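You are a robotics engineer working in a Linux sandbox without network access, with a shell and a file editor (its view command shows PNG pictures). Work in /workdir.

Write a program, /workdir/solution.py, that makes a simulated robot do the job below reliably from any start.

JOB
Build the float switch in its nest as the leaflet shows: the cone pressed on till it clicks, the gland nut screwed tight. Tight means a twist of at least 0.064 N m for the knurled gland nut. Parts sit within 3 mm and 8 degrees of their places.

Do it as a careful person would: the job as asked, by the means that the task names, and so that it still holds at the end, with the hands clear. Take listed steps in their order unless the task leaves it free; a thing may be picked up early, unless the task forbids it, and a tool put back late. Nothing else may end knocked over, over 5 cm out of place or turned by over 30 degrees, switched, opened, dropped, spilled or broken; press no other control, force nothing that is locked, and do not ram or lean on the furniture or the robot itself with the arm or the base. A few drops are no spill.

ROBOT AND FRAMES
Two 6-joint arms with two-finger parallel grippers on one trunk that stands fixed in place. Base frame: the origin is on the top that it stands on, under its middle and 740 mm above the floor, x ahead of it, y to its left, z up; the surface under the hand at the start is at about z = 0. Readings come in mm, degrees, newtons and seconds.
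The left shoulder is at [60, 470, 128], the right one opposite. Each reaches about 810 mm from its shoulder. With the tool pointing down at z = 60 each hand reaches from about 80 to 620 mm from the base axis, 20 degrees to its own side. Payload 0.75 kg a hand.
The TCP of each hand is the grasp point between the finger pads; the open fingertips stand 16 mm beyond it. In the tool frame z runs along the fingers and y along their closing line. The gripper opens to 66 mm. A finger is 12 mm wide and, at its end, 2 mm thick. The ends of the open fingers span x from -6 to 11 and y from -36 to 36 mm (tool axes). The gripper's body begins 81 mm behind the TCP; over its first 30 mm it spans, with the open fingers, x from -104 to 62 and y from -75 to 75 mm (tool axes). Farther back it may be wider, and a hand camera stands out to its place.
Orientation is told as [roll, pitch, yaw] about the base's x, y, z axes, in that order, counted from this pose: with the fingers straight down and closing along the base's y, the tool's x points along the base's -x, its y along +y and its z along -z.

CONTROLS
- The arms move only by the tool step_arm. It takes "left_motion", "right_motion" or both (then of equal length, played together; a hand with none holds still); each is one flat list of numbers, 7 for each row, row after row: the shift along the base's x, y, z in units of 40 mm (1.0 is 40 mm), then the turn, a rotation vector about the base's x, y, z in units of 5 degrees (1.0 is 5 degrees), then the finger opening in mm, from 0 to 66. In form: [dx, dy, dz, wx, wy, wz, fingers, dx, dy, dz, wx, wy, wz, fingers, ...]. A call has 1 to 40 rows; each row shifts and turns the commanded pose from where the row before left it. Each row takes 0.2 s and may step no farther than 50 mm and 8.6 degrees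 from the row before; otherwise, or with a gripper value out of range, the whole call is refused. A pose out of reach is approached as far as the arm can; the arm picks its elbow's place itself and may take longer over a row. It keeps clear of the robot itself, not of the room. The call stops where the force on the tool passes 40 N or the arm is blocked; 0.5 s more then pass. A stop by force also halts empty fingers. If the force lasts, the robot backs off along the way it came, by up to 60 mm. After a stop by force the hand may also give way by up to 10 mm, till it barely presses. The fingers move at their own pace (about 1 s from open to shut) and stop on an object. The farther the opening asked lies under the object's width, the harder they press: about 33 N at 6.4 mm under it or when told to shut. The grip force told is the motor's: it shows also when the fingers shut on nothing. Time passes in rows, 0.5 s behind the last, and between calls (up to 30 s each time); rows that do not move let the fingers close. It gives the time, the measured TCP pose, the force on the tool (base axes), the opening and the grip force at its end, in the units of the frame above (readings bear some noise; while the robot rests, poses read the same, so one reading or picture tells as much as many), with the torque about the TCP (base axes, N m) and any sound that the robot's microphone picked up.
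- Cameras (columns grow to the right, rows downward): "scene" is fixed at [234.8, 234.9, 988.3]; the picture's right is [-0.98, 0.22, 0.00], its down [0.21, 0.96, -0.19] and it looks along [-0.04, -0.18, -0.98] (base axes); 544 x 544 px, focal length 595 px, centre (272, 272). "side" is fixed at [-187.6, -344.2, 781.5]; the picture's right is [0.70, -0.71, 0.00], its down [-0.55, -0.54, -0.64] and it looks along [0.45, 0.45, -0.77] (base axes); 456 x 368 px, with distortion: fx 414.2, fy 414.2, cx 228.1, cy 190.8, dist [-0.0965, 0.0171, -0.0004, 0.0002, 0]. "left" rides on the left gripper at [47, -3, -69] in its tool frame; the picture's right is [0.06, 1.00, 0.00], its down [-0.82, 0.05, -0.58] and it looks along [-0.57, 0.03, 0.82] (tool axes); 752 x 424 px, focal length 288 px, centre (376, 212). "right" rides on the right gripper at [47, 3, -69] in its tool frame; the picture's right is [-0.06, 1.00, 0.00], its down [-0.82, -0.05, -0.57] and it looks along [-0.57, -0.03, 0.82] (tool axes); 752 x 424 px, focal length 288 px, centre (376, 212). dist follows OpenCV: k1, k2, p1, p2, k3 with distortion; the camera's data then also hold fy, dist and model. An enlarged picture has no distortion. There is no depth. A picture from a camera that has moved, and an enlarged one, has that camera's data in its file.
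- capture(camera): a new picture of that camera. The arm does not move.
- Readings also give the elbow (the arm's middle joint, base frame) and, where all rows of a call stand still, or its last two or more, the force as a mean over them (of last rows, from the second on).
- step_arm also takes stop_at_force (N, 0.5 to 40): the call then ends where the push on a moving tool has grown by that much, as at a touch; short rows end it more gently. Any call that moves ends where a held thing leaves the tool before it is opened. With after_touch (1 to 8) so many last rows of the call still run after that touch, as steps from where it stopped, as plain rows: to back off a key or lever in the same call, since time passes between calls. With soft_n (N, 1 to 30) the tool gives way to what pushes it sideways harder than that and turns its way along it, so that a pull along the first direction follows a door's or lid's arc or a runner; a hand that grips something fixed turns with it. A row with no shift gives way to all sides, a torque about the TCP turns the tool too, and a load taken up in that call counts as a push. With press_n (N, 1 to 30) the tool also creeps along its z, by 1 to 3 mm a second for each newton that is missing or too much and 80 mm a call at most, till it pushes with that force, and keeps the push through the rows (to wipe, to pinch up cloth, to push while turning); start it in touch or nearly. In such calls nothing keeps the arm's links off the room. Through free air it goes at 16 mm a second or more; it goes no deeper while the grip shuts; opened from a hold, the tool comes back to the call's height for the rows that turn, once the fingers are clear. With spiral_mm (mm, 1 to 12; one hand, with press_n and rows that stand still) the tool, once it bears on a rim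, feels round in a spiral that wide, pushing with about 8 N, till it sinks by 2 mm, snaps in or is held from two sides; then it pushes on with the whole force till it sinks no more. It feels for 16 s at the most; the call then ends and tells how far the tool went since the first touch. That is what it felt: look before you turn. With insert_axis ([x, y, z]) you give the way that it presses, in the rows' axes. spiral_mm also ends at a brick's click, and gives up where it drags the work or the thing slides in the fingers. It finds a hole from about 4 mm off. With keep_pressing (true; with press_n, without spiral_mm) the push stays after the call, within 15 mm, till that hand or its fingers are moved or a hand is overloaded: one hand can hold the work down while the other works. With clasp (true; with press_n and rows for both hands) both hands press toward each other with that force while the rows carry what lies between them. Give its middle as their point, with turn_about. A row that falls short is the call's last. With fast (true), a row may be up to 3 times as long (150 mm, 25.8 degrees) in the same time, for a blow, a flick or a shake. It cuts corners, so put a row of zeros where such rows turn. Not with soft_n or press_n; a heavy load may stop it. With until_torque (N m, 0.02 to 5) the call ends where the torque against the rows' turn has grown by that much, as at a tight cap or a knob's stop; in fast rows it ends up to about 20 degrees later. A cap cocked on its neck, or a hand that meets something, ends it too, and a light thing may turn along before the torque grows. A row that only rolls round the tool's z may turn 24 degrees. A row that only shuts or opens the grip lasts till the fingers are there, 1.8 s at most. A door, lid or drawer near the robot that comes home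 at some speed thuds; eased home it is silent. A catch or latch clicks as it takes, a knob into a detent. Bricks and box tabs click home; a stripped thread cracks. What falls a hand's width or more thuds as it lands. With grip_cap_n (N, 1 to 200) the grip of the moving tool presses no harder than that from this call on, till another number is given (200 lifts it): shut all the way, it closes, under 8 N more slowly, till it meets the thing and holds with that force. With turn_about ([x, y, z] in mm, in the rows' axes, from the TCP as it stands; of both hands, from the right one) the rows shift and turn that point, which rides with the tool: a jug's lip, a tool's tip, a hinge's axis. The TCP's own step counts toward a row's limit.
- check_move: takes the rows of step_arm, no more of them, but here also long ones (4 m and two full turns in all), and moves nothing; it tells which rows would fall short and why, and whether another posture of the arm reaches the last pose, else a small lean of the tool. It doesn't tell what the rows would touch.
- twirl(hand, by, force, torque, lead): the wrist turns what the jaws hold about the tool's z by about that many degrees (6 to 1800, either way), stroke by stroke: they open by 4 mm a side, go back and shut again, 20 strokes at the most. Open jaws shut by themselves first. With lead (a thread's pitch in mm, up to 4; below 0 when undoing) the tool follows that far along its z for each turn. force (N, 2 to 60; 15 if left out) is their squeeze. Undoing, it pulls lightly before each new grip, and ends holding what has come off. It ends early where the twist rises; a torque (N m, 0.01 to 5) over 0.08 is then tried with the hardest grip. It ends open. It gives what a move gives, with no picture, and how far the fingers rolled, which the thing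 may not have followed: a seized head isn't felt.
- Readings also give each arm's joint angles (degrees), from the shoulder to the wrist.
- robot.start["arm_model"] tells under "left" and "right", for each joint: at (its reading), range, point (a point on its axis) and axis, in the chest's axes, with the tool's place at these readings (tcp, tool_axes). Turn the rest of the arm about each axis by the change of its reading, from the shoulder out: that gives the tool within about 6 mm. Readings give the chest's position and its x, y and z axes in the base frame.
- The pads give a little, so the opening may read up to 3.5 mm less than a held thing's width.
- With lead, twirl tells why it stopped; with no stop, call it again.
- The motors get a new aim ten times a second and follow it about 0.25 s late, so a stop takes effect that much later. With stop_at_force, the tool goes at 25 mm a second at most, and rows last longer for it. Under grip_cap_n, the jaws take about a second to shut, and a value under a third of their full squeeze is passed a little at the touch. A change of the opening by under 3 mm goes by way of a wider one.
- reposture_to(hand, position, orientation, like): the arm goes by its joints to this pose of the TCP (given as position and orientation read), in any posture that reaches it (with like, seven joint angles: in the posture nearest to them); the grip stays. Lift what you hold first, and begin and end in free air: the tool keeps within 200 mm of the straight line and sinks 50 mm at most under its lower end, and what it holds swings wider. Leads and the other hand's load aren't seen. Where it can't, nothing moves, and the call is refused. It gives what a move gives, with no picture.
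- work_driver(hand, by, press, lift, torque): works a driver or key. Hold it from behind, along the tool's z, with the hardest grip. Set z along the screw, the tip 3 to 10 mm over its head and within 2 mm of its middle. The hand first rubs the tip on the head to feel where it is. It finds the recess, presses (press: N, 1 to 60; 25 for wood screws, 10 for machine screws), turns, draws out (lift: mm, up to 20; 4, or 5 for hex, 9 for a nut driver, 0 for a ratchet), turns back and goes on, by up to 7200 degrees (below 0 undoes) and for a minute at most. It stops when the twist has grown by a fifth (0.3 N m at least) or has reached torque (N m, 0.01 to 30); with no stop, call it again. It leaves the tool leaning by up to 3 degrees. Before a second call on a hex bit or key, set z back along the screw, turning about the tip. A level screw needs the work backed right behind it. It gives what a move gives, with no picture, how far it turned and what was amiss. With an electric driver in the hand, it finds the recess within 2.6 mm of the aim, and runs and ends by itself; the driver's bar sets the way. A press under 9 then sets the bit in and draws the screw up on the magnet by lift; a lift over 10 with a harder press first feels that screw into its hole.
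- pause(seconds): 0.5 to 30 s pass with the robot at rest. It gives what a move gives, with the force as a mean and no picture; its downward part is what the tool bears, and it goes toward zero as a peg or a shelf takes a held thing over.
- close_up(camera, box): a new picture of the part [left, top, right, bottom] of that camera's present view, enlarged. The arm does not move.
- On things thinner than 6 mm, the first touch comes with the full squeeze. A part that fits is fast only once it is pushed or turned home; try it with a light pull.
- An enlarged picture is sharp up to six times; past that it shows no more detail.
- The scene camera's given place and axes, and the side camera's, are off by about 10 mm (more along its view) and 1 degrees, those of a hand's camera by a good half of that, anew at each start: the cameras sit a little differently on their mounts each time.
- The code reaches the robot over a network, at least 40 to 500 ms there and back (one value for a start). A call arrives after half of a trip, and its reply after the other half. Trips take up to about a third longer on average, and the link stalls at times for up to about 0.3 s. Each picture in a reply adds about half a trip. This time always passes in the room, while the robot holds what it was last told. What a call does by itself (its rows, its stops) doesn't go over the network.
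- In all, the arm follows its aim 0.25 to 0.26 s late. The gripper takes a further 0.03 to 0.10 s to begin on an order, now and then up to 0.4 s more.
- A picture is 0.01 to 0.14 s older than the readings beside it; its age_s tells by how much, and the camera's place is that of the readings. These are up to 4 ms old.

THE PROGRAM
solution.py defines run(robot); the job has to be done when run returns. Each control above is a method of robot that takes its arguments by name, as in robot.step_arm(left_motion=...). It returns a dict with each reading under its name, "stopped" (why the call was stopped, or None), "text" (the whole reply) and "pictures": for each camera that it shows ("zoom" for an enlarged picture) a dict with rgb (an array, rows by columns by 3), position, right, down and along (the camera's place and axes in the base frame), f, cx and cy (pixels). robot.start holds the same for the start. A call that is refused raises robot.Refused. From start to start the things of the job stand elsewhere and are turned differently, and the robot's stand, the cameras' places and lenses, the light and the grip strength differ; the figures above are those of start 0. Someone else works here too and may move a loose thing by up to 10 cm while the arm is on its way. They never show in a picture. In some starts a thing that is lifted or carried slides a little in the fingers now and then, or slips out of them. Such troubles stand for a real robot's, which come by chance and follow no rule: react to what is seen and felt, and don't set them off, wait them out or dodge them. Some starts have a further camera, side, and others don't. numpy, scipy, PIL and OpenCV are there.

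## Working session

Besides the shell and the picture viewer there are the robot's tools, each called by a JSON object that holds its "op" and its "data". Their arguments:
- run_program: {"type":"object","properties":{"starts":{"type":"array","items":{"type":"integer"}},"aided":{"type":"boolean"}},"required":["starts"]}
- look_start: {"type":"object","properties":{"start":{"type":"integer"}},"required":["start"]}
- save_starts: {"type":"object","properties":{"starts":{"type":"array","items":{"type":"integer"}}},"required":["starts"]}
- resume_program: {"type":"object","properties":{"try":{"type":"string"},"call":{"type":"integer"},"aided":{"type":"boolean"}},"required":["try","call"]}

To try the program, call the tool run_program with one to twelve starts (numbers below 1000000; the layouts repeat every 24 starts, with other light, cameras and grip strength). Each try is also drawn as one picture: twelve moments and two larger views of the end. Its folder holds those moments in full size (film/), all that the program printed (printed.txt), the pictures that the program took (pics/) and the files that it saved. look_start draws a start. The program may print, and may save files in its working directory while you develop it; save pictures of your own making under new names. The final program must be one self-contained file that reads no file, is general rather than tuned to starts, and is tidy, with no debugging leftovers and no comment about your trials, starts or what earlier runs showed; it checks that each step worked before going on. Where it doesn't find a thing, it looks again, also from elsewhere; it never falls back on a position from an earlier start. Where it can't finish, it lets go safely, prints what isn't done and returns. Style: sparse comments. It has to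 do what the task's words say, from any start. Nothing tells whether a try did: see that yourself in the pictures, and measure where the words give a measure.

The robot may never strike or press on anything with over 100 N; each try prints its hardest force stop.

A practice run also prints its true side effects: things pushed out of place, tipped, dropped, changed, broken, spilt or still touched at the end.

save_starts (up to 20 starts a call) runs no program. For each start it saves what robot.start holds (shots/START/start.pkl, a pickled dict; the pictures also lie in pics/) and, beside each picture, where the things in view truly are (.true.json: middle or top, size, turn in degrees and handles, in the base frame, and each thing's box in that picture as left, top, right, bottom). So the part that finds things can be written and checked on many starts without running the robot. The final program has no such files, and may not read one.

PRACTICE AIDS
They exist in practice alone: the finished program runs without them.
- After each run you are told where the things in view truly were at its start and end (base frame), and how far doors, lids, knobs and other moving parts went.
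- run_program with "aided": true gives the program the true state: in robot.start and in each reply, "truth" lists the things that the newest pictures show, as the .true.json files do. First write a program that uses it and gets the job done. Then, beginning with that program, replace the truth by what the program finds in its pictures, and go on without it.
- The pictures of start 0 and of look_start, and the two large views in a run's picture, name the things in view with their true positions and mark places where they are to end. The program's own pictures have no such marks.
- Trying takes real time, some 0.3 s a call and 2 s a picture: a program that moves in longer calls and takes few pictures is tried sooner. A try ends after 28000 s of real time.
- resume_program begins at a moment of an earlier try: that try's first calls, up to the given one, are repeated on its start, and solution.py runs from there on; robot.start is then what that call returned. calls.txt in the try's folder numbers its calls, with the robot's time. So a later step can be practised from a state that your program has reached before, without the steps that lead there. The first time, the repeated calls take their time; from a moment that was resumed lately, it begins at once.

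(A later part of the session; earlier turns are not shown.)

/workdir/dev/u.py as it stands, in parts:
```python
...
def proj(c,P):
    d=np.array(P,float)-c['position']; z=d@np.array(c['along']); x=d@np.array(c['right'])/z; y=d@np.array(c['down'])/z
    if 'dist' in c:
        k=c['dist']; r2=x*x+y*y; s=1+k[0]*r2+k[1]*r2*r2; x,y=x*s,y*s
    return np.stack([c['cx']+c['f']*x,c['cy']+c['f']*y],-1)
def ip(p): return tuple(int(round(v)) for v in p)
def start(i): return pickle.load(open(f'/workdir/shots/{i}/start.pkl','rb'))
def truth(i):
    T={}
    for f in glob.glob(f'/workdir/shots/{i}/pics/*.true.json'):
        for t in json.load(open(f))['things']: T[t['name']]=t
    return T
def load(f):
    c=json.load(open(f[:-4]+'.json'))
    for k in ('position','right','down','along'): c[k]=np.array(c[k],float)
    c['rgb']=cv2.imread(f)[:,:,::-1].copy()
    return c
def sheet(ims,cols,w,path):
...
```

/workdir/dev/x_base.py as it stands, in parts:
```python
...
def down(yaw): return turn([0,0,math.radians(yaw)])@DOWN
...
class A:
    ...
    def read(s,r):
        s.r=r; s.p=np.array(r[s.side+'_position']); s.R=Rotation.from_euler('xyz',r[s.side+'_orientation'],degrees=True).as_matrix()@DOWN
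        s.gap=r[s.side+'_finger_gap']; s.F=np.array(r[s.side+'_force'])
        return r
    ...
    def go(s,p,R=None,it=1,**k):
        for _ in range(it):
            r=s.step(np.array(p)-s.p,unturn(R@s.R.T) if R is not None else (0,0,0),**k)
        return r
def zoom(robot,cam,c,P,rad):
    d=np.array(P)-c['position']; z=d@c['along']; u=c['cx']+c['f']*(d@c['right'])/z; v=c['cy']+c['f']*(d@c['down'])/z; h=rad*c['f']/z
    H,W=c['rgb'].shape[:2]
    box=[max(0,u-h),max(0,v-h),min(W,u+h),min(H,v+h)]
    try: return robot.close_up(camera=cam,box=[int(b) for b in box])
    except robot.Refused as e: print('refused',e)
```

View /workdir/pics/a.png

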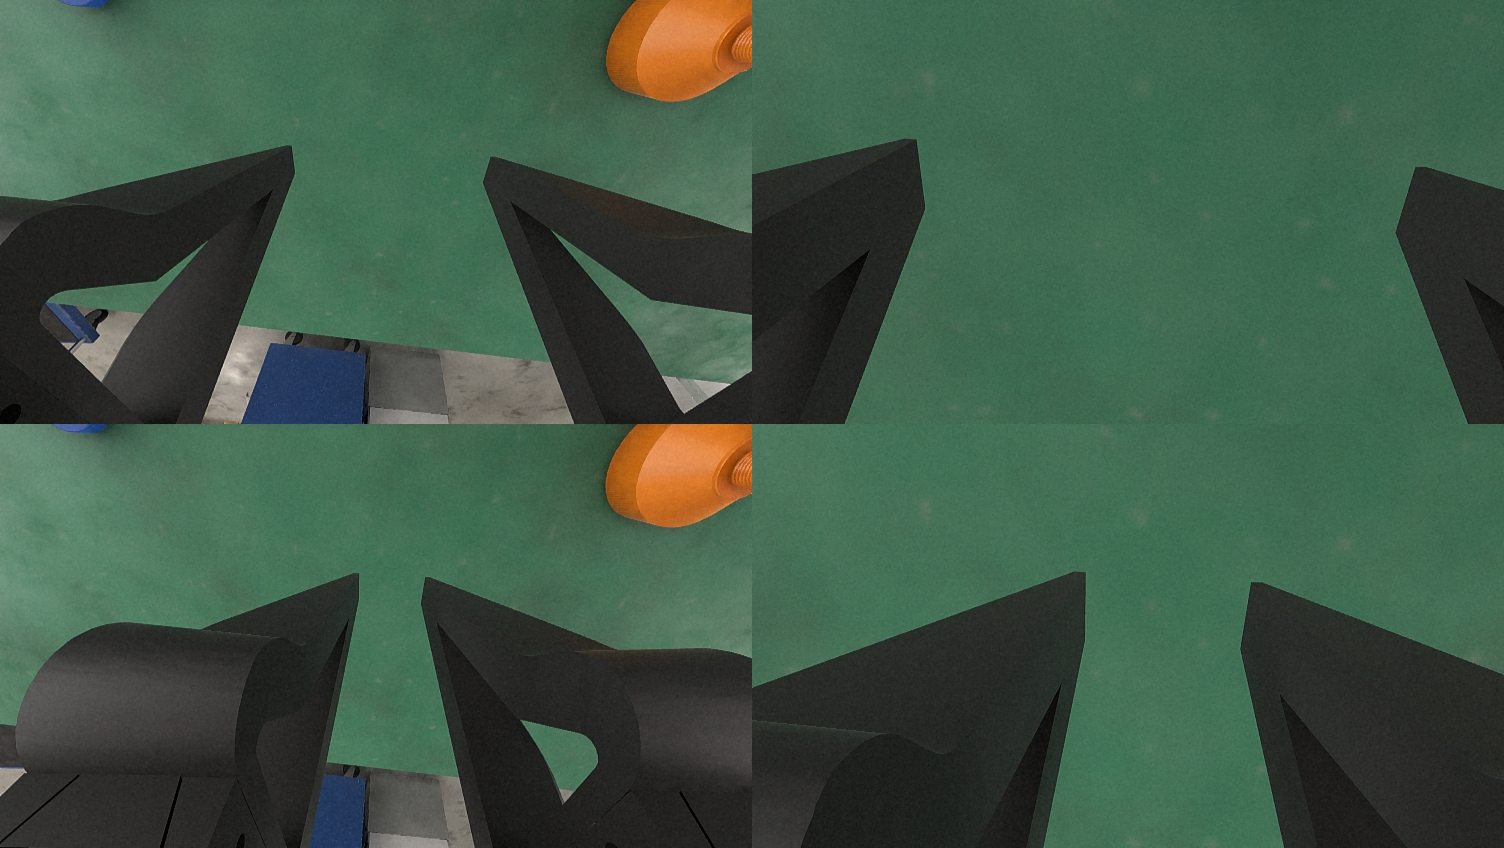

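```bash
cd /workdir; cat > dev/a_geom.py <<'E'
"""Builds the float switch: cup, ball guide, ball, switch carrier, gasket, cone, gland nut."""
import math

import cv2
import numpy as np
from scipy import ndimage
from scipy.spatial import ConvexHull
from scipy.spatial.transform import Rotation

UP = np.array([0.0, 0.0, 1.0])
DOWN = np.diag([-1.0, 1.0, -1.0])
DEG = math.pi / 180


class Failed(Exception):
    pass


# ---------------------------------------------------------------- geometry

def turn(v):
    return cv2.Rodrigues(np.asarray(v, float))[0]


def unturn(R):
    return Rotation.from_matrix(R).as_rotvec()


def unit(v):
    return v / np.maximum(np.linalg.norm(v, axis=-1, keepdims=True), 1e-12)


def norm(v):
    return float(np.linalg.norm(v))


def wrap(a, period=2 * math.pi):
    return (a + period / 2) % period - period / 2


def swing(a, b):
    """The shortest rotation that takes direction a to direction b."""
    axis = np.cross(a, b)
    return turn(unit(axis) * math.atan2(norm(axis), a @ b))


def tilt_of(R):
    return math.acos(min(1.0, max(-1.0, R[2, 2])))


class Pose:
    def __init__(self, p=(0, 0, 0), R=None):
        self.p = np.array(p, float)
        self.R = np.eye(3) if R is None else np.array(R, float)

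    def __matmul__(self, other):
        return Pose(self.R @ other.p + self.p, self.R @ other.R)

    def __call__(self, points):
        return np.asarray(points, float) @ self.R.T + self.p

    def inv(self):
        return Pose(-self.R.T @ self.p, self.R.T)

    def shifted(self, d):
        return Pose(self.p + d, self.R)

    def moved(self, d):
        return Pose(self.p + d[:3], turn(d[3:]) @ self.R)

    def to(self, other):
        return np.r_[other.p - self.p, unturn(other.R @ self.R.T)]

    @property
    def yaw(self):
        return math.atan2(self.R[1, 0], self.R[0, 0])


def upright(p, yaw=0.0):
    return Pose(p, turn(UP * yaw))


def pointing_down(p, yaw):
    return Pose(p, turn(UP * yaw) @ DOWN)


class Lathe:
    """A solid of revolution. Its profile (r, z) runs anticlockwise and closes by itself."""

    def __init__(self, colour, profile, smooth=()):
        self.colour = colour
        self.a = np.array(profile, float)
        self.b = np.roll(self.a, -1, 0)
        self.normal = unit((self.b - self.a)[:, ::-1] * [1, -1])
        self.corner = unit(self.normal + np.roll(self.normal, 1, 0))
        self.creases = [i for i, (r, _) in enumerate(profile) if r > 0 and i not in smooth]
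        self.smooth = list(smooth)

    def edges(self, eye, step):
        """Points, tangents and outward normals of the creases and of the outline seen from eye."""
        out = []

        def add(rz, phi, n, tangent=None):
            c, s, o = np.cos(phi), np.sin(phi), np.ones_like(phi)
            t = [-s, c, 0 * o] if tangent is None else [tangent[0] * c, tangent[1] * 0 + tangent[0] * s, tangent[1] * o]
            out.append(np.column_stack([rz[0] * c, rz[0] * s, rz[1] * o, *t, n[0] * c, n[0] * s, n[1] * o]))

        for i in self.creases:
            count = max(12, int(2 * math.pi * self.a[i, 0] / step))
            add(self.a[i], np.arange(count) * 2 * math.pi / count, self.corner[i])
        far, bearing = max(math.hypot(eye[0], eye[1]), 1e-6), math.atan2(eye[1], eye[0])
        for a, b, n in zip(self.a, self.b, self.normal):
            if n[0] < 0.05:
                continue
            cos = (n @ a - n[1] * eye[2]) / (n[0] * far)
            if abs(cos) < 1:
                count = max(1, int(norm(b - a) / step))
                rz = (a + np.outer((np.arange(count) + 0.5) / count, b - a)).T
                for side in (-1, 1):
                    add(rz, np.full(count, bearing + side * math.acos(cos)), n, unit(b - a))
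        return np.vstack(out)

    def depth(self, eye, rays):
        """How far each ray runs until it meets the solid."""
        best = np.full(len(rays), np.inf)
        dz, dd, od = rays[:, 2], (rays[:, :2] ** 2).sum(1), rays[:, :2] @ eye[:2]
        oo = eye[:2] @ eye[:2]
        with np.errstate(all="ignore"):
            for (r0, z0), (r1, z1) in zip(self.a, self.b):
                if z0 == z1:
                    t = (z0 - eye[2]) / dz
                    rr = oo + 2 * od * t + dd * t * t
                    hit = (rr >= min(r0, r1) ** 2) & (rr <= max(r0, r1) ** 2)
                    best = np.where(hit & (t > 0) & (t < best), t, best)
                elif r0 or r1:
                    k = (r1 - r0) / (z1 - z0)
                    r = r0 + k * (eye[2] - z0)
                    qa, qb = dd - (k * dz) ** 2, od - r * k * dz
                    root = np.sqrt(qb * qb - qa * (oo - r * r))
                    for t in ((-qb - root) / qa, (-qb + root) / qa):
                        z = eye[2] + t * dz
                        hit = (z >= min(z0, z1)) & (z <= max(z0, z1))
                        best = np.where(hit & (t > 0) & (t < best), t, best)
        return best


class Sphere:
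    def __init__(self, colour, radius):
        self.colour, self.radius, self.middle = colour, radius, UP * radius

    def edges(self, eye, step):
        d = eye - self.middle
        k = self.radius / norm(d)
        phi = np.arange(0, 2 * math.pi, step / self.radius)
        R = swing(UP, unit(d))
        n = np.column_stack([np.cos(phi), np.sin(phi), 0 * phi]) * math.sqrt(1 - k * k) + UP * k
        t = np.column_stack([-np.sin(phi), np.cos(phi), 0 * phi])
        return np.hstack([self.middle + n @ R.T * self.radius, t @ R.T, n @ R.T])

    def depth(self, eye, rays):
        along = rays @ (self.middle - eye)
        inside = along ** 2 - norm(self.middle - eye) ** 2 + self.radius ** 2
        return np.where(inside > 0, along - np.sqrt(np.abs(inside)), np.inf)


class Block:
    """The convex hull of some corners; lines names the corner pairs that show as edges."""

    def __init__(self, colour, corners, lines=()):
        self.colour, self.corners, self.lines = colour, np.array(corners, float), lines
        self.planes = np.unique(ConvexHull(self.corners).equations.round(6), axis=0)

    def edges(self, eye, step):
        out = [np.zeros((0, 9))]
        for i, j in self.lines:
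            a, b = self.corners[i], self.corners[j]
            count = max(2, int(norm(b - a) / step))
            faces = np.abs(self.planes @ np.r_[(a + b) / 2, 1]) < 1e-3
            rest = np.r_[unit(b - a), unit(self.planes[faces, :3].sum(0))]
            out.append(np.hstack([a + np.outer((np.arange(count) + 0.5) / count, b - a), np.tile(rest, (count, 1))]))
        return np.vstack(out)

    def depth(self, eye, rays):
        slope = rays @ self.planes[:, :3].T
        t = -(self.planes @ np.r_[eye, 1]) / np.where(np.abs(slope) < 1e-9, 1e-9, slope)
        enter = np.where(slope < -1e-9, t, -np.inf).max(1)
        leave = np.where(slope >= -1e-9, t, np.inf).min(1)
        return np.where((enter < leave) & (enter > 0), enter, np.inf)


def box(colour, x, y, z0, z1, lines=None):
    corners = [(sx * x, sy * y, z) for z in (z0, z1) for sx, sy in ((-1, -1), (1, -1), (1, 1), (-1, 1))]
    every = [(i, (i + 1) % 4) for i in range(4)] + [(i + 4, (i + 1) % 4 + 4) for i in range(4)]
    return Block(colour, corners, every + [(i, i + 4) for i in range(4)] if lines is None else lines)


def depth_of(things, eye, rays):
    """Distance along each ray to the nearest of things, a list of (solids, pose)."""
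    best = np.full(len(rays), np.inf)
    for solids, pose in things:
        local_eye, local_rays = pose.inv()(eye), rays @ pose.R
        for solid in solids:
            best = np.minimum(best, solid.depth(local_eye, local_rays))
    return best

E
sed -i 's/tangent\[1\] \* 0 + tangent\[0\] \* s/tangent[0] * s/' dev/a_geom.py
cat > dev/b_models.py <<'E'

# ---------------------------------------------------------------- the things (mm, z = 0 at their foot)

SHAPES = {
    "nest": [box("grey", 55, 52, 0, 8), Lathe("grey", [(37, 8), (37, 17), (27, 17), (25.5, 15.5), (25.5, 8)])],
    "cup": [Lathe("orange", [(0, 0), (23.5, 0), (25, 1.5), (25, 14), (28, 14), (29.5, 15.5), (29.5, 36), (26, 36),
                             (26, 49), (25, 50), (22, 50), (22, 14), (15.5, 14), (14.3, 12.8), (14.3, 6), (0, 6)])],
    "guide": [Lathe("white", [(10.7, 0), (13, 0), (14, 1), (14, 49), (13, 50), (10.7, 50)])],
    "ball": [Sphere("steel", 10)],
    "carrier": [Lathe("blue", [(15.5, 0), (19, 0), (19, 10), (0, 10), (0, 7), (14.3, 7), (14.3, 1.2)]),
                box("black", 14, 5, 10, 22)],
    "gasket": [Lathe("black", [(26.5, 0), (30, 0), (30, 8), (26.5, 8)])],
    "cone": [Lathe("orange", [(27, 0), (30, 0), (30, 26), (13, 48), (13, 50), (7, 50), (7, 60), (0, 60), (0, 45),
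                              (27, 25)])],
    "nut": [Lathe("black", [(7.3, 0), (12, 0), (12, 13), (10.8, 16.5), (8.7, 19.5), (6, 22), (0, 22), (0, 12), (7.3, 12)],
                  smooth=(2, 3, 4, 5))],
}

E
cat > dev/c_fit.py <<'E'

# ---------------------------------------------------------------- pictures

def ramp(x, low, high):
    return np.clip((x - low) / (high - low), 0, 1)


class View:
    """A picture with its camera. Colours are scaled so that the bench mat looks the same in any light."""
    MAT = np.array([62.0, 118.0, 86.0])

    def __init__(self, picture, camera=None, gain=None):
        self.camera = camera or self.told_camera(picture)
        self.f = float(picture["f"])
        self.centre = np.array([picture["cx"], picture["cy"]], float) - 0.5
        raw = np.asarray(picture["rgb"], np.float32)
        self.size = np.array(raw.shape[1::-1])
        self.gain = self.mat_gain(raw) if gain is None else gain
        self.image = cv2.GaussianBlur(raw, (0, 0), 0.7) * self.gain.astype(np.float32)

    @staticmethod
    def told_camera(picture):
        u, _, v = np.linalg.svd(np.column_stack([picture[k] for k in ("right", "down", "along")]))
        return Pose(picture["position"], u @ v)

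    @classmethod
    def mat_gain(cls, raw):
        small = cv2.blur(raw, (5, 5))[::4, ::4].reshape(-1, 3)
        green = small[(small[:, 1] > 1.3 * small[:, 0]) & (small[:, 1] > 1.08 * small[:, 2]) & (small[:, 1] > 25)]
        return cls.MAT / np.median(green, 0) if len(green) > 200 else np.ones(3)

    def project(self, points):
        local = self.camera.inv()(points)
        return self.centre + self.f * local[..., :2] / np.maximum(local[..., 2:], 1e-3)

    def rays(self, uv):
        xy = (np.asarray(uv, float) - self.centre) / self.f
        return unit(np.concatenate([xy, np.ones_like(xy[..., :1])], -1)) @ self.camera.R.T

    def on_level(self, uv, z):
        rays = self.rays(uv)
        return self.camera.p + rays * (z - self.camera.p[2]) / rays[..., 2:]

    def within(self, uv, margin=0):
        return ((uv >= margin) & (uv <= self.size - 1 - margin)).all(-1)

    def scale(self, point):
        """Pixels per mm at a point."""
        return self.f / max(self.camera.inv()(point)[2], 1.0)

    def sample(self, uv, image=None):
        uv = uv.astype(np.float32)
        return cv2.remap(self.image if image is None else image, uv[..., 0], uv[..., 1], cv2.INTER_LINEAR,
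                         borderMode=cv2.BORDER_REPLICATE)


def likeness(colour, rgb):
    """How well (0 to 1) colours fit a colour's name."""
    r, g, b = rgb[..., 0] + 4, rgb[..., 1] + 4, rgb[..., 2] + 4
    if colour == "orange":
        return ramp(r / g, 1.1, 1.35) * ramp(r / b, 1.5, 2.2)
    if colour == "blue":
        return ramp(b / r, 1.5, 2.0) * ramp(b / g, 1.2, 1.5)
    mat = ramp(g / r, 1.25, 1.55) * ramp(g / b, 1.05, 1.2)
    if colour == "mat":
        return mat
    plain = (1 - mat) * ramp(r / b, 1.9, 1.45) * ramp(b / r, 2.0, 1.55)
    if colour == "black":
        return ramp(g, 85, 55) * np.maximum(plain, ramp(g, 45, 30) * ramp(r / b, 1.9, 1.45) * ramp(b / r, 2.0, 1.55))
    if colour == "white":
        return plain * ramp(g, 90, 150)
    return plain


class Fit:
    def __init__(self, pose, support=0.0, count=0, information=None):
        self.pose, self.support, self.count, self.information = pose, support, count, information


def visible_edges(view, solids, pose, hiders, spacing):
    """Edge points in view: place, pixel, pixel normal, colour, and whether the thing lies on either side."""
    eye = pose.inv()(view.camera.p)
    step = spacing / view.scale(pose.p)
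    parts = [solid.edges(eye, step) for solid in solids]
    colours = np.concatenate([[solid.colour] * len(part) for solid, part in zip(solids, parts)])
    edges = np.vstack(parts)
    points = pose(edges[:, :3])
    uv = view.project(points)
    along = view.project(points + 0.1 * edges[:, 3:6] @ pose.R.T) - uv
    lifted = points + 0.15 * edges[:, 6:] @ pose.R.T - view.camera.p
    far = np.linalg.norm(lifted, axis=1)
    keep = view.within(uv, 3) & (np.linalg.norm(along, axis=1) > 0.02 * view.scale(pose.p))
    keep[keep] = depth_of([(solids, pose), *hiders], view.camera.p, unit(lifted[keep])) > far[keep] - 0.1
    points, uv, colours, far = points[keep], uv[keep], colours[keep], far[keep]
    normal = unit(along[keep][:, ::-1] * [1, -1])
    own, free = [], np.ones(len(uv), bool)
    for side in (-2.0, 2.0):
        rays = view.rays(uv + side * normal)
        own.append(np.isfinite(depth_of([(solids, pose)], view.camera.p, rays)))
        free &= depth_of(hiders, view.camera.p, rays) > far - 1
    return points[free], uv[free], normal[free], colours[free], np.column_stack(own)[free]


def edge_candidates(view, uv, normal, colours, own, reach, best=4):
    """For each edge point the offsets and weights of the likeliest picture edges along its normal."""
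    offsets = np.arange(-reach - 3, reach + 4, dtype=float)
    tangent = normal[:, ::-1] * [1, -1]
    line = uv[:, None] + offsets[:, None] * normal[:, None]
    profile = sum(view.sample(line + k * tangent[:, None]) for k in (-2.4, -0.8, 0.8, 2.4)) / 4
    slope = np.linalg.norm(profile[:, 2:] - profile[:, :-2], axis=2)
    left, mid, right = slope[:, 1:-3], slope[:, 2:-2], slope[:, 3:-1]
    weight = mid ** 2 / (mid ** 2 + 12.0 ** 2) * ((mid >= left) & (mid > right)) * view.within(line[:, 3:-3], 1)
    sides = profile[:, :-6], profile[:, 6:]
    for colour in set(colours):
        rows = colours == colour
        like = [likeness(colour, side[rows]) for side in sides]
        mat = [likeness("mat", side[rows]) for side in sides]
        factor = 0.1 + 0.9 * np.maximum(*like)
        for k in (0, 1):
            factor = factor * np.where(own[rows, k, None], 1 - 0.8 * mat[k], 1 - 0.5 * like[k])
        weight[rows] *= factor
    place = offsets[3:-3] + np.clip((left - right) / (2 * np.minimum(left + right - 2 * mid, -1e-6)), -0.5, 0.5)
    order = np.argsort(-weight, axis=1)[:, :best]
    return np.take_along_axis(place, order, 1), np.take_along_axis(weight, order, 1)


def pixel_jacobian(view, points, normal, origin):
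    local = view.camera.inv()(points)
    push = np.column_stack([normal, -(normal * local[:, :2]).sum(1) / local[:, 2]]) * view.f / local[:, 2:]
    push = push @ view.camera.R.T
    return np.hstack([push, np.cross(points - origin, push)])


def fit(view, solids, guess, spread, hiders=(), tries=40):
    """Fits a shape to the edges in a picture. spread is the guess's doubt: 3 shifts (mm), 3 turns (rad)."""
    spread = np.array(spread, float)
    prior = np.diag(1 / spread ** 2)
    pose, result = guess, Fit(guess)
    random = np.random.default_rng(0)
    for stage in range(4):
        points, uv, normal, colours, own = visible_edges(view, solids, pose, hiders, 5.0)
        if len(uv) < 12:
            return Fit(guess)
        J = pixel_jacobian(view, points, normal, pose.p)
        doubt = np.percentile(np.linalg.norm(J * spread, axis=1), 80)
        reach = int(np.clip(2.2 * doubt, 5, 70)) if stage == 0 else (8, 4, 4)[stage - 1]
        place, weight = edge_candidates(view, uv, normal, colours, own, reach, 6 if stage == 0 else 3)
        back = pose.to(guess)
        steps = np.zeros((tries if stage == 0 else 1, 6))
        steps[1:] = random.normal(size=(len(steps) - 1, 6)) * spread
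        outer = (J[:, :, None] * J[:, None]).reshape(-1, 36)
        for width in np.geomspace(max(reach / 5, 1.2), 1.5 if stage == 0 else 0.8, 10 if stage == 0 else 5):
            miss = place - (steps @ J.T)[:, :, None]
            w = weight * np.exp(-0.5 * (miss / width) ** 2)
            w /= w.sum(2, keepdims=True) + 0.1
            information = (w.sum(2) @ outer).reshape(-1, 6, 6) / (3 * width) ** 2
            pull = (w * place).sum(2) @ J / (3 * width) ** 2 + prior @ back
            steps = np.linalg.solve(information + prior, pull[..., None])[..., 0]
        miss = place - (steps @ J.T)[:, :, None]
        match = (weight * np.exp(-0.5 * (miss / 1.3) ** 2)).max(2)
        k = np.argmax(match.sum(1) - (((steps - back) / spread) ** 2).sum(1))
        pose = pose.moved(steps[k])
        result = Fit(pose, float(match[k].mean()), len(uv), information[k])
    return result

E
cat > dev/lib.py <<'E'
import glob,sys
sys.path.insert(0,'/workdir/dev')
from u import *
for f in sorted(glob.glob('/workdir/dev/[a-h]_*.py')): exec(compile(open(f).read(),f,'exec'))
np.set_printoptions(precision=2,suppress=True,linewidth=200)
def draw(view,things,hiders=(),im=None,col=(0,255,255),k=1,sp=5.0):
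    if im is None: im=cv2.resize(np.clip(view.image[:,:,::-1],0,255).astype(np.uint8),None,fx=k,fy=k,interpolation=cv2.INTER_CUBIC)
    for i,(s,p) in enumerate(things):
        e=visible_edges(view,s,p,list(hiders)+[t for j,t in enumerate(things) if j!=i],sp)
        for u in e[1]:
            x,y=ip((u+.5)*k-.5); im[max(y,0):y+1+(k>1),max(x,0):x+1+(k>1)]=col
    return im
E
python3 - <<'E'
exec(open('/workdir/dev/lib.py').read())
import time
T=truth(7); ims=[]
fs=sorted(glob.glob('runs/003_start7/pics/*zoom.png'))
for f,name,key in ((4,'nest',None),(5,'carrier','microswitch carrier'),(6,'ball','steel ball'),(7,'cone','float cone'),(8,'nut','knurled gland nut'),(8,'guide','ball guide'),(9,'cup','float cup'),(10,'gasket','float gasket')):
    v=View(load(fs[f]))
    if key: g=upright([*T[key]['centre'][:2],0],T[key]['yaw']*DEG)
    else: g=upright(v.on_level([264,266],17)*[1,1,0],85*DEG)
    t=time.time(); r=fit(v,SHAPES[name],g,[15,15,5,.01,.01,.1],tries=100)
    print(name,r.pose.p-g.p,r.pose.p,r.pose.yaw/DEG,round(r.support,2),r.count,round(time.time()-t,2))
    ims.append(draw(v,[(SHAPES[name],r.pose)]))
sheet(ims,4,480,'pics/a.png')
E
```

```text
nest [-1.39 -0.4  -3.35] [113.86 -94.85  -3.35] 90.22591192954965 0.55 880 0.21
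carrier [-5.   11.48 -0.  ] [ -21.   -304.52   -0.  ] 110.97527790648874 0.08 240 0.04
ball [ 7.04 -8.27 -0.02] [ 222.04 -294.27   -0.02] -104.00000013329326 0.08 44 0.01
cone [  2.74 -17.44   0.86] [  77.74 -183.44    0.86] -117.97842472261016 0.09 424 0.14
nut [ 0.95  5.02 -0.01] [71.95 47.02 -0.01] 80.99999704133292 0.05 51 0.02
guide [-4.38 -9.8  -0.56] [132.62  35.2   -0.56] -166.97480904456106 0.08 305 0.05
cup [  9.92 -12.93  -0.19] [ 317.92 -260.93   -0.19] -165.9771771140987 0.15 923 0.14
gasket [ 14.76 -10.47   0.24] [265.76 -11.47   0.24] -80.99880624399685 0.08 442 0.07
```

View /workdir/pics/a.png

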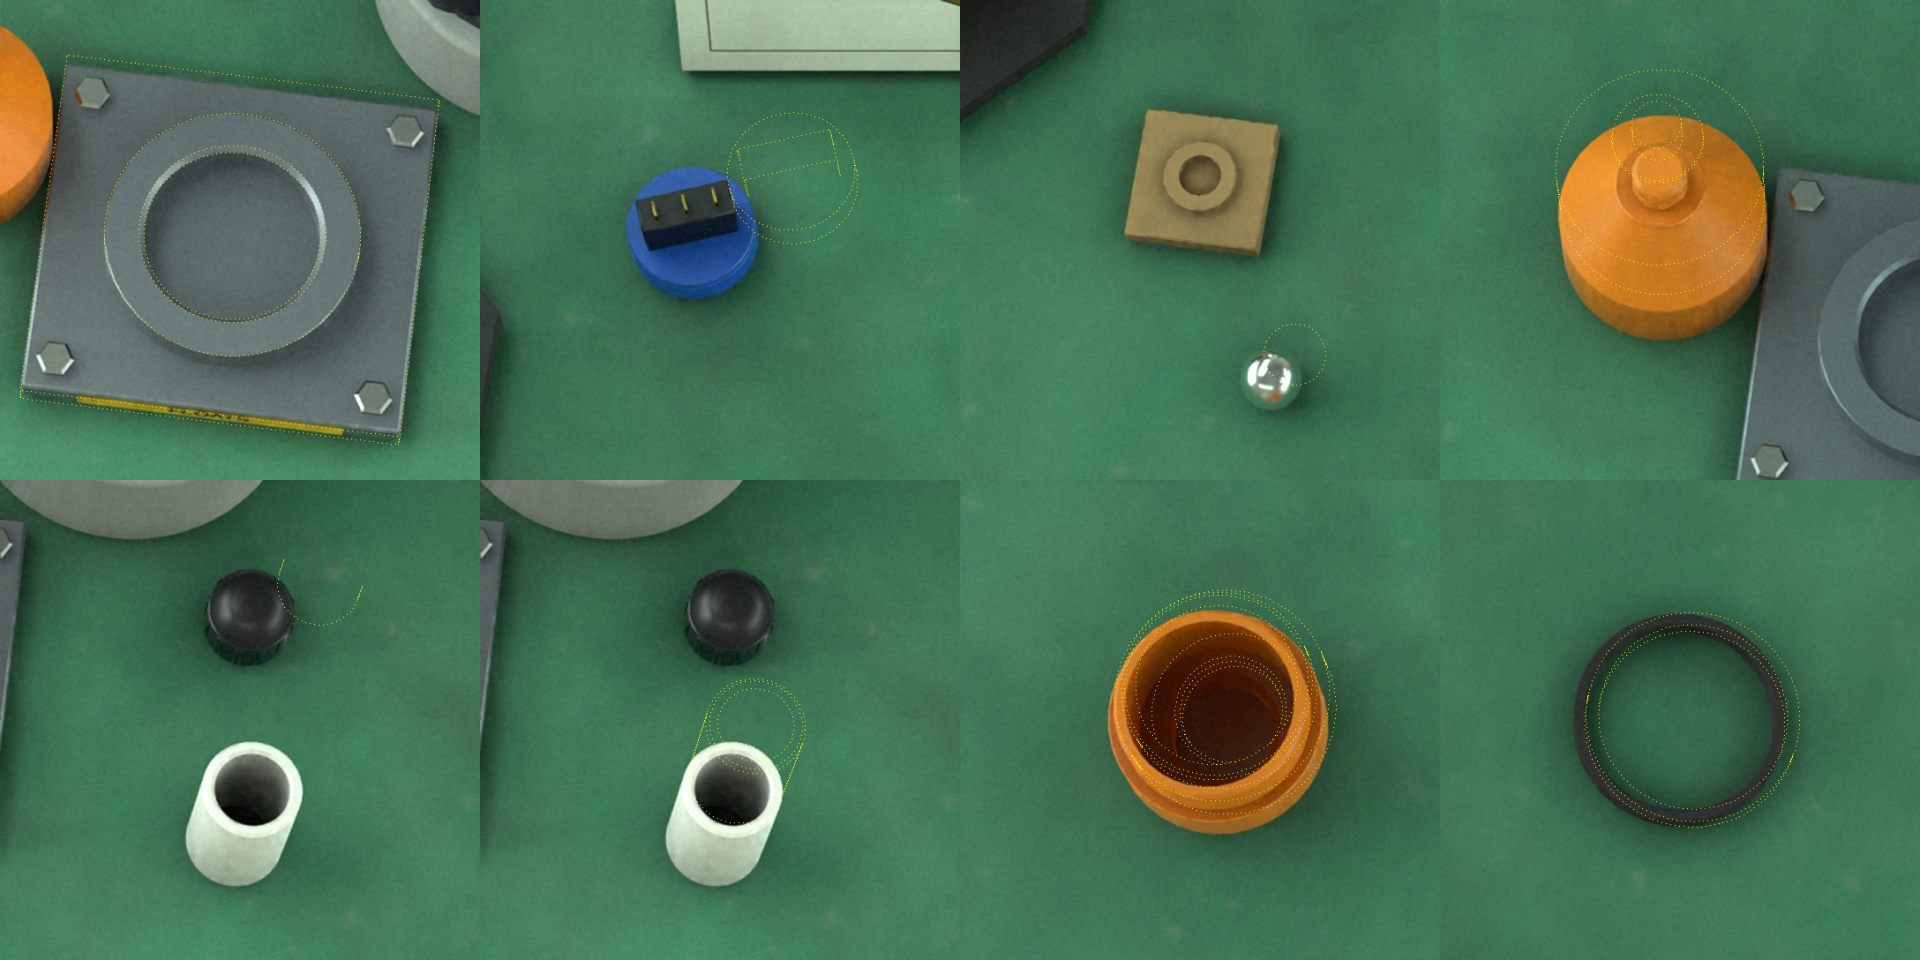

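```bash
cd /workdir; python3 - <<'E'
s=open('dev/a_geom.py').read()
old=s[s.index("        for i in self.creases:"):s.index("        far, bearing")]
new='''        for i in np.flatnonzero(self.a[:, 0]):
            count = max(12, int(2 * math.pi * self.a[i, 0] / step))
            phi = np.arange(count) * 2 * math.pi / count
            if i in self.smooth:
                sight = np.column_stack([eye[0] * np.cos(phi) + eye[1] * np.sin(phi), eye[2] + 0 * phi]) - self.a[i]
                phi = phi[(sight @ self.normal[i]) * (sight @ self.normal[i - 1]) < 0]
            add(self.a[i], phi, self.corner[i])
'''
s=s.replace(old,new).replace("        self.creases = [i for i, (r, _) in enumerate(profile) if r > 0 and i not in smooth]\n        self.smooth = list(smooth)\n","        self.smooth = smooth\n")
s=s.replace('''"""A solid of revolution. Its profile (r, z) runs anticlockwise and closes by itself."""''','''"""A solid of revolution. Its closed profile (r, z) runs anticlockwise; smooth corners show only in outline."""''')
open('dev/a_geom.py','w').write(s)
E
cat >> dev/c_fit.py <<'E'

def locate(view, solids, guess, reach, hiders=()):
    """Slides a shape's coloured silhouette up to reach mm across the picture; gives the best pose and its score."""
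    edges = np.vstack([solid.edges(guess.inv()(view.camera.p), 4.0)[:, :3] for solid in solids])
    outline = view.project(guess(edges))
    low, high = outline.min(0), outline.max(0)
    cell = max((high - low).max() / 60, 0.7)
    scale = view.scale(guess.p) / cell
    band, shift = max(2, int(4 * scale)), int(math.ceil(reach * scale))
    pad = band + shift + 1
    u, v = (low[k] + cell * np.arange(-pad, (high - low)[k] / cell + pad) for k in (0, 1))
    grid = np.stack(np.meshgrid(u, v), -1)
    rgb = view.sample(grid, cv2.blur(view.image, (int(cell) | 1,) * 2))
    seen = view.within(grid)
    if hiders:
        seen &= (depth_of(hiders, view.camera.p, view.rays(grid).reshape(-1, 3)) > norm(guess.p - view.camera.p)
                 ).reshape(seen.shape)
    inner = grid[shift:len(v) - shift, shift:len(u) - shift]
    rays = view.rays(inner).reshape(-1, 3)
    depths = np.array([depth_of([([solid], guess)], view.camera.p, rays).reshape(inner.shape[:2]) for solid in solids])
    body = np.isfinite(depths.min(0))
    rim = ndimage.binary_dilation(body, iterations=band) & ~body

    def total(image, mask):
        return cv2.matchTemplate((image * seen).astype(np.float32), mask.astype(np.float32), cv2.TM_CCORR)

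    def area(mask):
        return np.maximum(total(1, mask), 0.4 * mask.sum() + 1e-6)

    like = [likeness(solid.colour, rgb) for solid in solids]
    inside = sum(total(image, body & (depths.argmin(0) == k)) for k, image in enumerate(like)) / area(body)
    score = inside - 0.7 * total(like[0], rim) / area(rim)
    row, column = np.unravel_index(np.argmax(score), score.shape)
    middle = guess(edges.mean(0))
    ray = view.rays(view.project(middle) + cell * np.array([column - shift, row - shift]))
    axis = guess.R[:, 2] if abs(guess.R[:, 2] @ ray) > 0.4 else UP
    spot = view.camera.p + ray * ((middle - view.camera.p) @ axis) / (ray @ axis)
    return guess.shifted(spot - middle), float(score[row, column])

E
cat > dev/t1.py <<'E'
exec(open('/workdir/dev/lib.py').read())
import time
T=truth(7); ims=[]
fs=sorted(glob.glob('runs/003_start7/pics/*zoom.png'))
gain=View(start(7)['pictures']['scene']).gain
for f,name,key in ((4,'nest',None),(5,'carrier','microswitch carrier'),(6,'ball','steel ball'),(7,'cone','float cone'),(8,'nut','knurled gland nut'),(8,'guide','ball guide'),(9,'cup','float cup'),(10,'gasket','float gasket')):
    v=View(load(fs[f]),gain=gain)
    if key: g=upright([*T[key]['centre'][:2],0],T[key]['yaw']*DEG)
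    else: g=upright(v.on_level([264,266],17)*[1,1,0],85*DEG)
    t=time.time(); g2,sc=locate(v,SHAPES[name],g,40); r=fit(v,SHAPES[name],g2,[2,2,2,.01,.01,.1])
    print(name,round(sc,2),g2.p-g.p,r.pose.p-g.p,r.pose.p,r.pose.yaw/DEG,round(r.support,2),r.count,round(time.time()-t,2))
    ims.append(draw(v,[(SHAPES[name],r.pose)]))
sheet(ims,4,480,'pics/a.png')
E
python3 dev/t1.py
```

```text
nest 0.81 [ 0. -0.  0.] [-1.03 -0.38 -2.41] [114.22 -94.83  -2.41] 90.24387172826309 0.52 880 0.08
carrier 0.8 [ 16.2  -15.11  -0.  ] [ 16.56 -15.28   0.34] [   0.56 -331.28    0.34] 112.89503876191245 0.68 238 0.04
ball 0.62 [ 15.48 -13.7   -0.  ] [ 15.08 -12.01  -0.2 ] [ 230.08 -298.01   -0.2 ] -103.99998660441399 0.2 44 0.02
cone 0.94 [ 15.79 -14.18  -0.  ] [ 16.1  -14.88  -0.29] [  91.1  -180.88   -0.29] -117.92971142455143 0.69 425 0.04
nut 0.81 [ 15.34 -14.68   0.  ] [ 15.04 -14.72   0.19] [86.04 27.28  0.19] 81.00156410279561 0.38 80 0.02
guide 0.65 [ 14.8  -14.23   0.  ] [ 15.34 -14.51  -0.53] [152.34  30.49  -0.53] -167.00314534969107 0.72 307 0.03
cup 0.97 [ 15.72 -14.23   0.  ] [ 16.06 -14.22   1.02] [ 324.06 -262.22    1.02] -165.98729499522236 0.46 926 0.07
gasket 0.85 [ 15.31 -13.49   0.  ] [ 14.98 -13.93  -1.33] [265.98 -14.93  -1.33] -80.99955619897368 0.52 441 0.04
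```

View /workdir/pics/a.png

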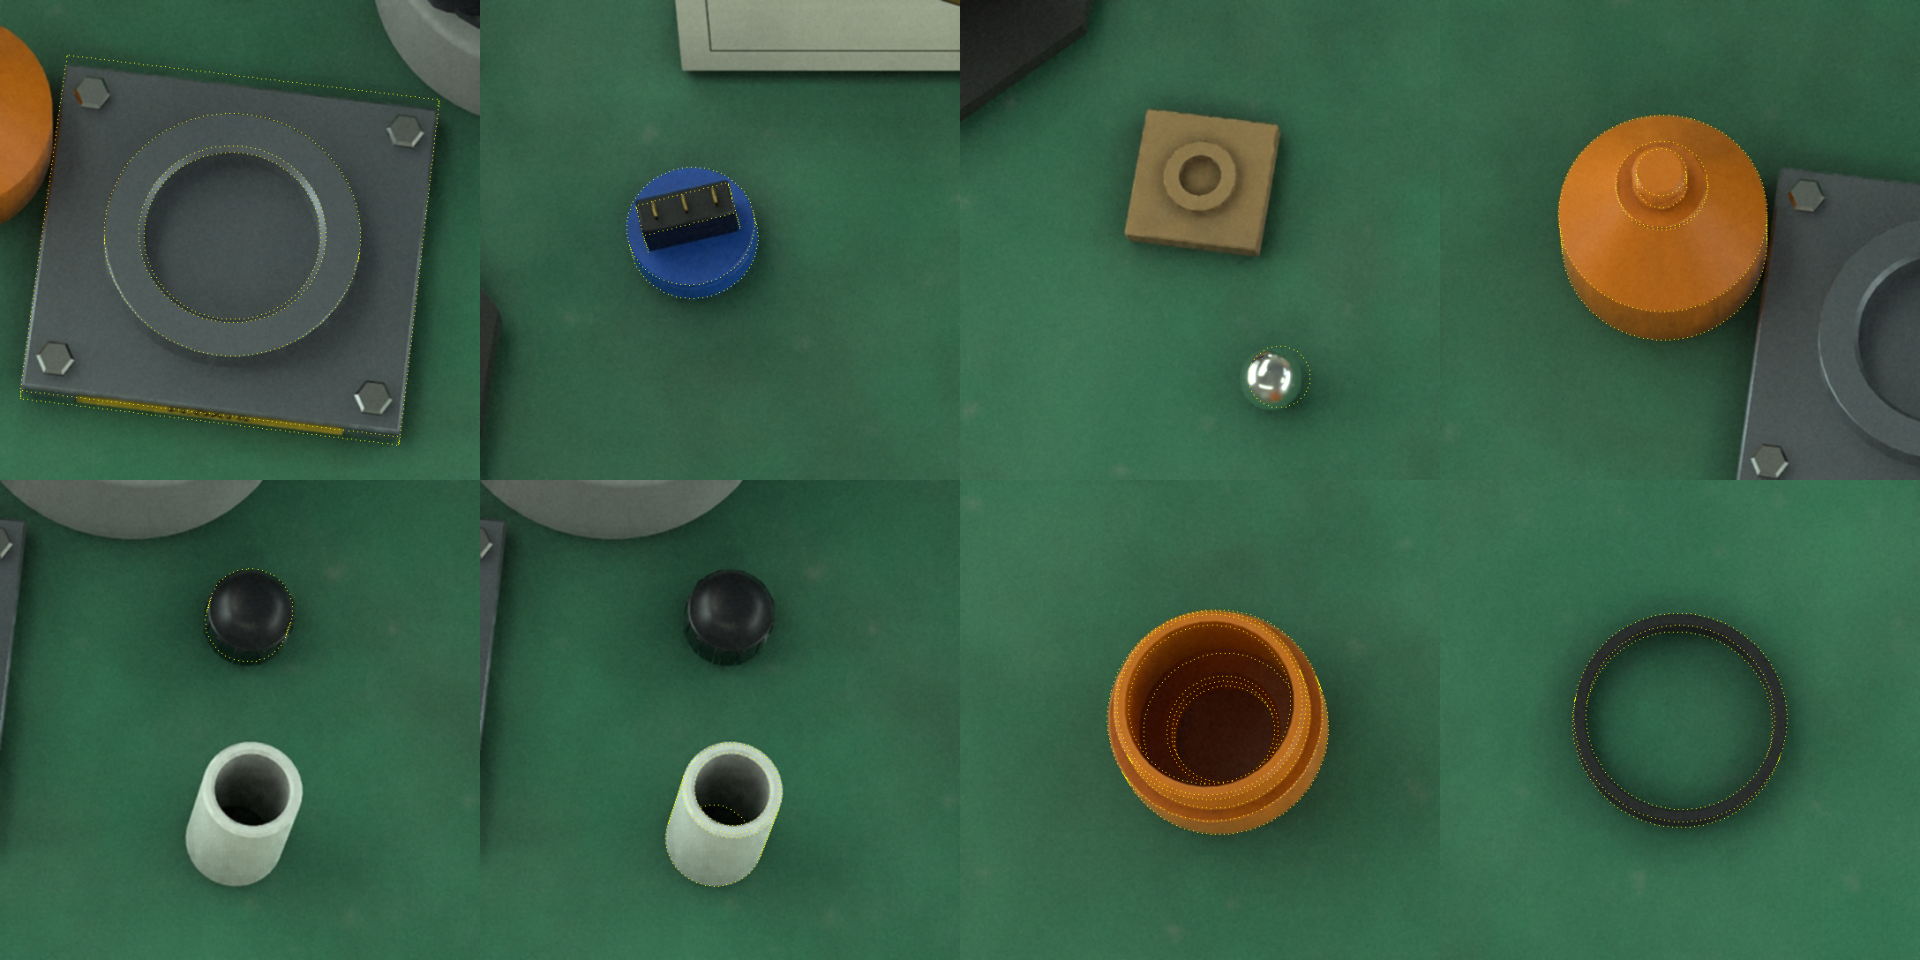

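```bash
cd /workdir; cat > dev/e3.py <<'E'
def run(robot):
    T={t['name'].split()[-1]:np.array(t['centre']) for t in robot.start['truth']}
    T['nest']=np.array([150,50,8.])
    L=A(robot,'left'); Rr=A(robot,'right')
    log=[]
    def snap(a,tag,P,rad):
        c=robot.capture(camera=a.side)['pictures'][a.side]
        d=P-c['position']; z=d@c['along']; u=c['cx']+c['f']*(d@c['right'])/z; v=c['cy']+c['f']*(d@c['down'])/z; h=rad*c['f']/z
        v=min(max(v,h),424-h)
        r=robot.close_up(camera=a.side,box=[int(max(0,u-h*1.77)),int(max(0,v-h)),int(min(752,u+h*1.77)),int(min(424,v+h))])
        log.append((tag,P,c,r['pictures']['zoom']))
    Rr.go([330,-400,300],down(-30)); L.read(Rr.r)
    for name,rad,top in (('guide',45,50),('cone',55,60),('nut',30,22),('gasket',45,8),('carrier',36,25),('cup',55,50),('nest',75,17)):
        P=T[name]
        for yaw,pitch,back,up in ((-50,0,0,25),(-60,20,25,25),(-80,40,55,22),(-100,-15,-25,40)):
            R=turn([0,0,math.radians(yaw)])@turn([0,-math.radians(pitch),0])@DOWN
            out=np.array([math.cos(math.radians(yaw)),math.sin(math.radians(yaw)),0])
            p=np.array([P[0],P[1],top+up+(25 if name=='nest' else 0)])-out*back
            L.go([L.p[0],L.p[1],120]); L.go([p[0],p[1],120],R); L.go(p,R,still=2)
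            snap(L,name,P,rad)
    pickle.dump(log,open('log.pkl','wb'))
E
cat dev/x_base.py dev/e3.py > solution.py; cp runs/009_start23/log.pkl dev/log_nest23.pkl
```

```text
(no output)
```

{"op": "run_program", "data": {"starts": [23], "aided": true}}

```text
start 23: the program ran to its end; ended at 181 s after 141 calls; force stops 0; side effects: none; picture: runs/010_start23/film.png
truly, at the start (base frame, mm): float cup middle [110.0, -56.0, 25.0], turned 130.0 degrees; ball guide middle [161.0, 285.0, 25.0], turned -83.0 degrees; steel ball middle [192.0, -115.0, 10.0], turned -170.0 degrees; microswitch carrier middle [281.0, 21.0, 13.0], turned 50.0 degrees; float gasket middle [118.0, 161.0, 4.0], turned 167.0 degrees; float cone middle [264.0, 357.0, 30.0], turned 177.0 degrees; knurled gland nut middle [218.0, 149.0, 11.0], turned 64.0 degrees; ball rest middle [200.0, -170.0, 6.0], turned 90.0 degrees
truly, at the end (base frame, mm): float cup middle [110.0, -56.0, 25.0], turned 130.0 degrees; ball guide middle [161.0, 286.0, 25.0], turned -87.0 degrees; steel ball middle [192.0, -115.0, 10.0], turned -170.0 degrees; microswitch carrier middle [281.0, 21.0, 13.0], turned 50.0 degrees; float gasket middle [118.0, 161.0, 4.0], turned 167.0 degrees; float cone middle [264.0, 357.0, 30.0], turned 177.0 degrees; knurled gland nut middle [218.0, 149.0, 11.0], turned 64.0 degrees; ball rest middle [200.0, -170.0, 6.0], turned 90.0 degrees; leaflet middle [-164.0, 54.0, 133.0], turned 91.0 degrees
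```

```bash
cd /workdir; cp $(ls -d runs/* | tail -1)/log.pkl dev/log_parts23.pkl; cat > dev/t2.py <<'E'
exec(open('/workdir/dev/lib.py').read())
log=pickle.load(open('dev/log_parts23.pkl','rb')); T={k.split()[-1]:v for k,v in truth(23).items()}
ims=[];out=[]
for name,P,c,z in log:
    gain=View(c).gain; v=View(z,gain=gain)
    g=upright([P[0],P[1],0],T[name]['yaw']*DEG if name in T else 90*DEG)
    g2,sc=locate(v,SHAPES[name],g,30); r=fit(v,SHAPES[name],g2,[4,4,6,.06,.06,.1],tries=100)
    r=fit(v,SHAPES[name],r.pose,[2,2,3,.03,.03,.05],tries=100)
    print(name,round(sc,2),r.pose.p-g.p,r.pose.R[:2,2]/DEG,round(r.pose.yaw/DEG,1),round(r.support,2),r.count)
    ims.append(draw(v,[(SHAPES[name],r.pose)])[:,126:626]); out.append((name,z,gain,r.pose.p,r.pose.R))
pickle.dump(out,open('dev/fits23.pkl','wb'))
sheet([ims[4*i+k] for k in range(4) for i in range(7)],7,280,'pics/a.png')
E
python3 dev/t2.py
```

```text
guide 0.47 [10.38  0.04 -5.66] [-3.4  -0.26] -83.0 0.69 290
guide 0.53 [10.09 -1.66 -3.3 ] [-4.67 -0.86] -83.0 0.64 294
guide 0.62 [-3.92 24.44 -8.79] [-2.31 -7.88] -83.1 0.31 309
guide 0.57 [13.44 -5.21 -5.79] [-0.91 -0.49] -83.0 0.6 228
cone 0.91 [ 9.74  6.75 -5.41] [-2.74 -0.95] 177.0 0.67 315
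cone 0.92 [ 6.46  8.19 -7.99] [-3.89 -2.97] 176.9 0.69 341
cone 0.87 [ -4.36   5.3  -15.85] [-2.65 -2.9 ] 176.9 0.48 325
cone 0.96 [14.95 -0.82 -3.14] [-1.46 -0.16] 177.0 0.72 225
nut 0.74 [ 6.51 -1.24 -5.76] [-0.6   1.02] 64.0 0.34 131
nut 0.8 [ 2.33 -3.31 -3.27] [-1.7  -2.99] 64.1 0.21 143
nut 0.81 [-4.58 22.87 -6.94] [-0.32 -1.48] 64.0 0.1 114
nut 0.87 [10.59 -5.73 -1.93] [2.3  1.41] 64.1 0.52 100
gasket 0.42 [ 6.   -3.31 -7.64] [-3.59  1.24] 167.0 0.44 456
gasket 0.63 [-0.3  -8.27 -3.85] [-2.85  0.55] 167.0 0.43 470
gasket 0.64 [-8.02 -9.75 -2.61] [-3.97  0.52] 167.0 0.51 468
gasket 0.37 [11.34 -7.43 -8.21] [-2.81  0.43] 167.0 0.42 439
carrier 0.71 [ 6.69 -0.95 -7.34] [-0.77 -2.11] 44.4 0.64 290
carrier 0.74 [ 3.85 -4.46 -4.54] [-3.25 -3.42] 43.4 0.51 289
carrier 0.66 [-3.23 10.37 -2.22] [-3.6  -4.49] 45.6 0.33 333
carrier 0.8 [ 9.71 -5.5  -6.51] [-0.83 -0.38] 43.5 0.75 198
cup 0.8 [ 6.45 -5.62 -8.02] [-4.06  1.38] 129.9 0.46 620
cup 0.83 [ 4.18 -9.47 -4.46] [-4.7  1.3] 129.9 0.49 606
cup 0.79 [ -3.74 -11.03  -4.05] [-5.09  1.45] 129.9 0.42 614
cup 0.83 [ 9.79 -9.02 -9.76] [-2.73  1.49] 130.0 0.42 627
nest 0.82 [ 9.25 15.81 -6.37] [0.28 1.94] 85.0 0.57 484
nest 0.74 [ 5.48 10.69 -5.42] [-1.12  0.26] 83.2 0.44 572
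nest 0.63 [ 5.69 11.77 -6.23] [-5.54 -0.05] 88.6 0.54 551
nest 0.85 [12.48 12.46 -6.94] [ 1.52 -1.63] 83.5 0.66 420
```

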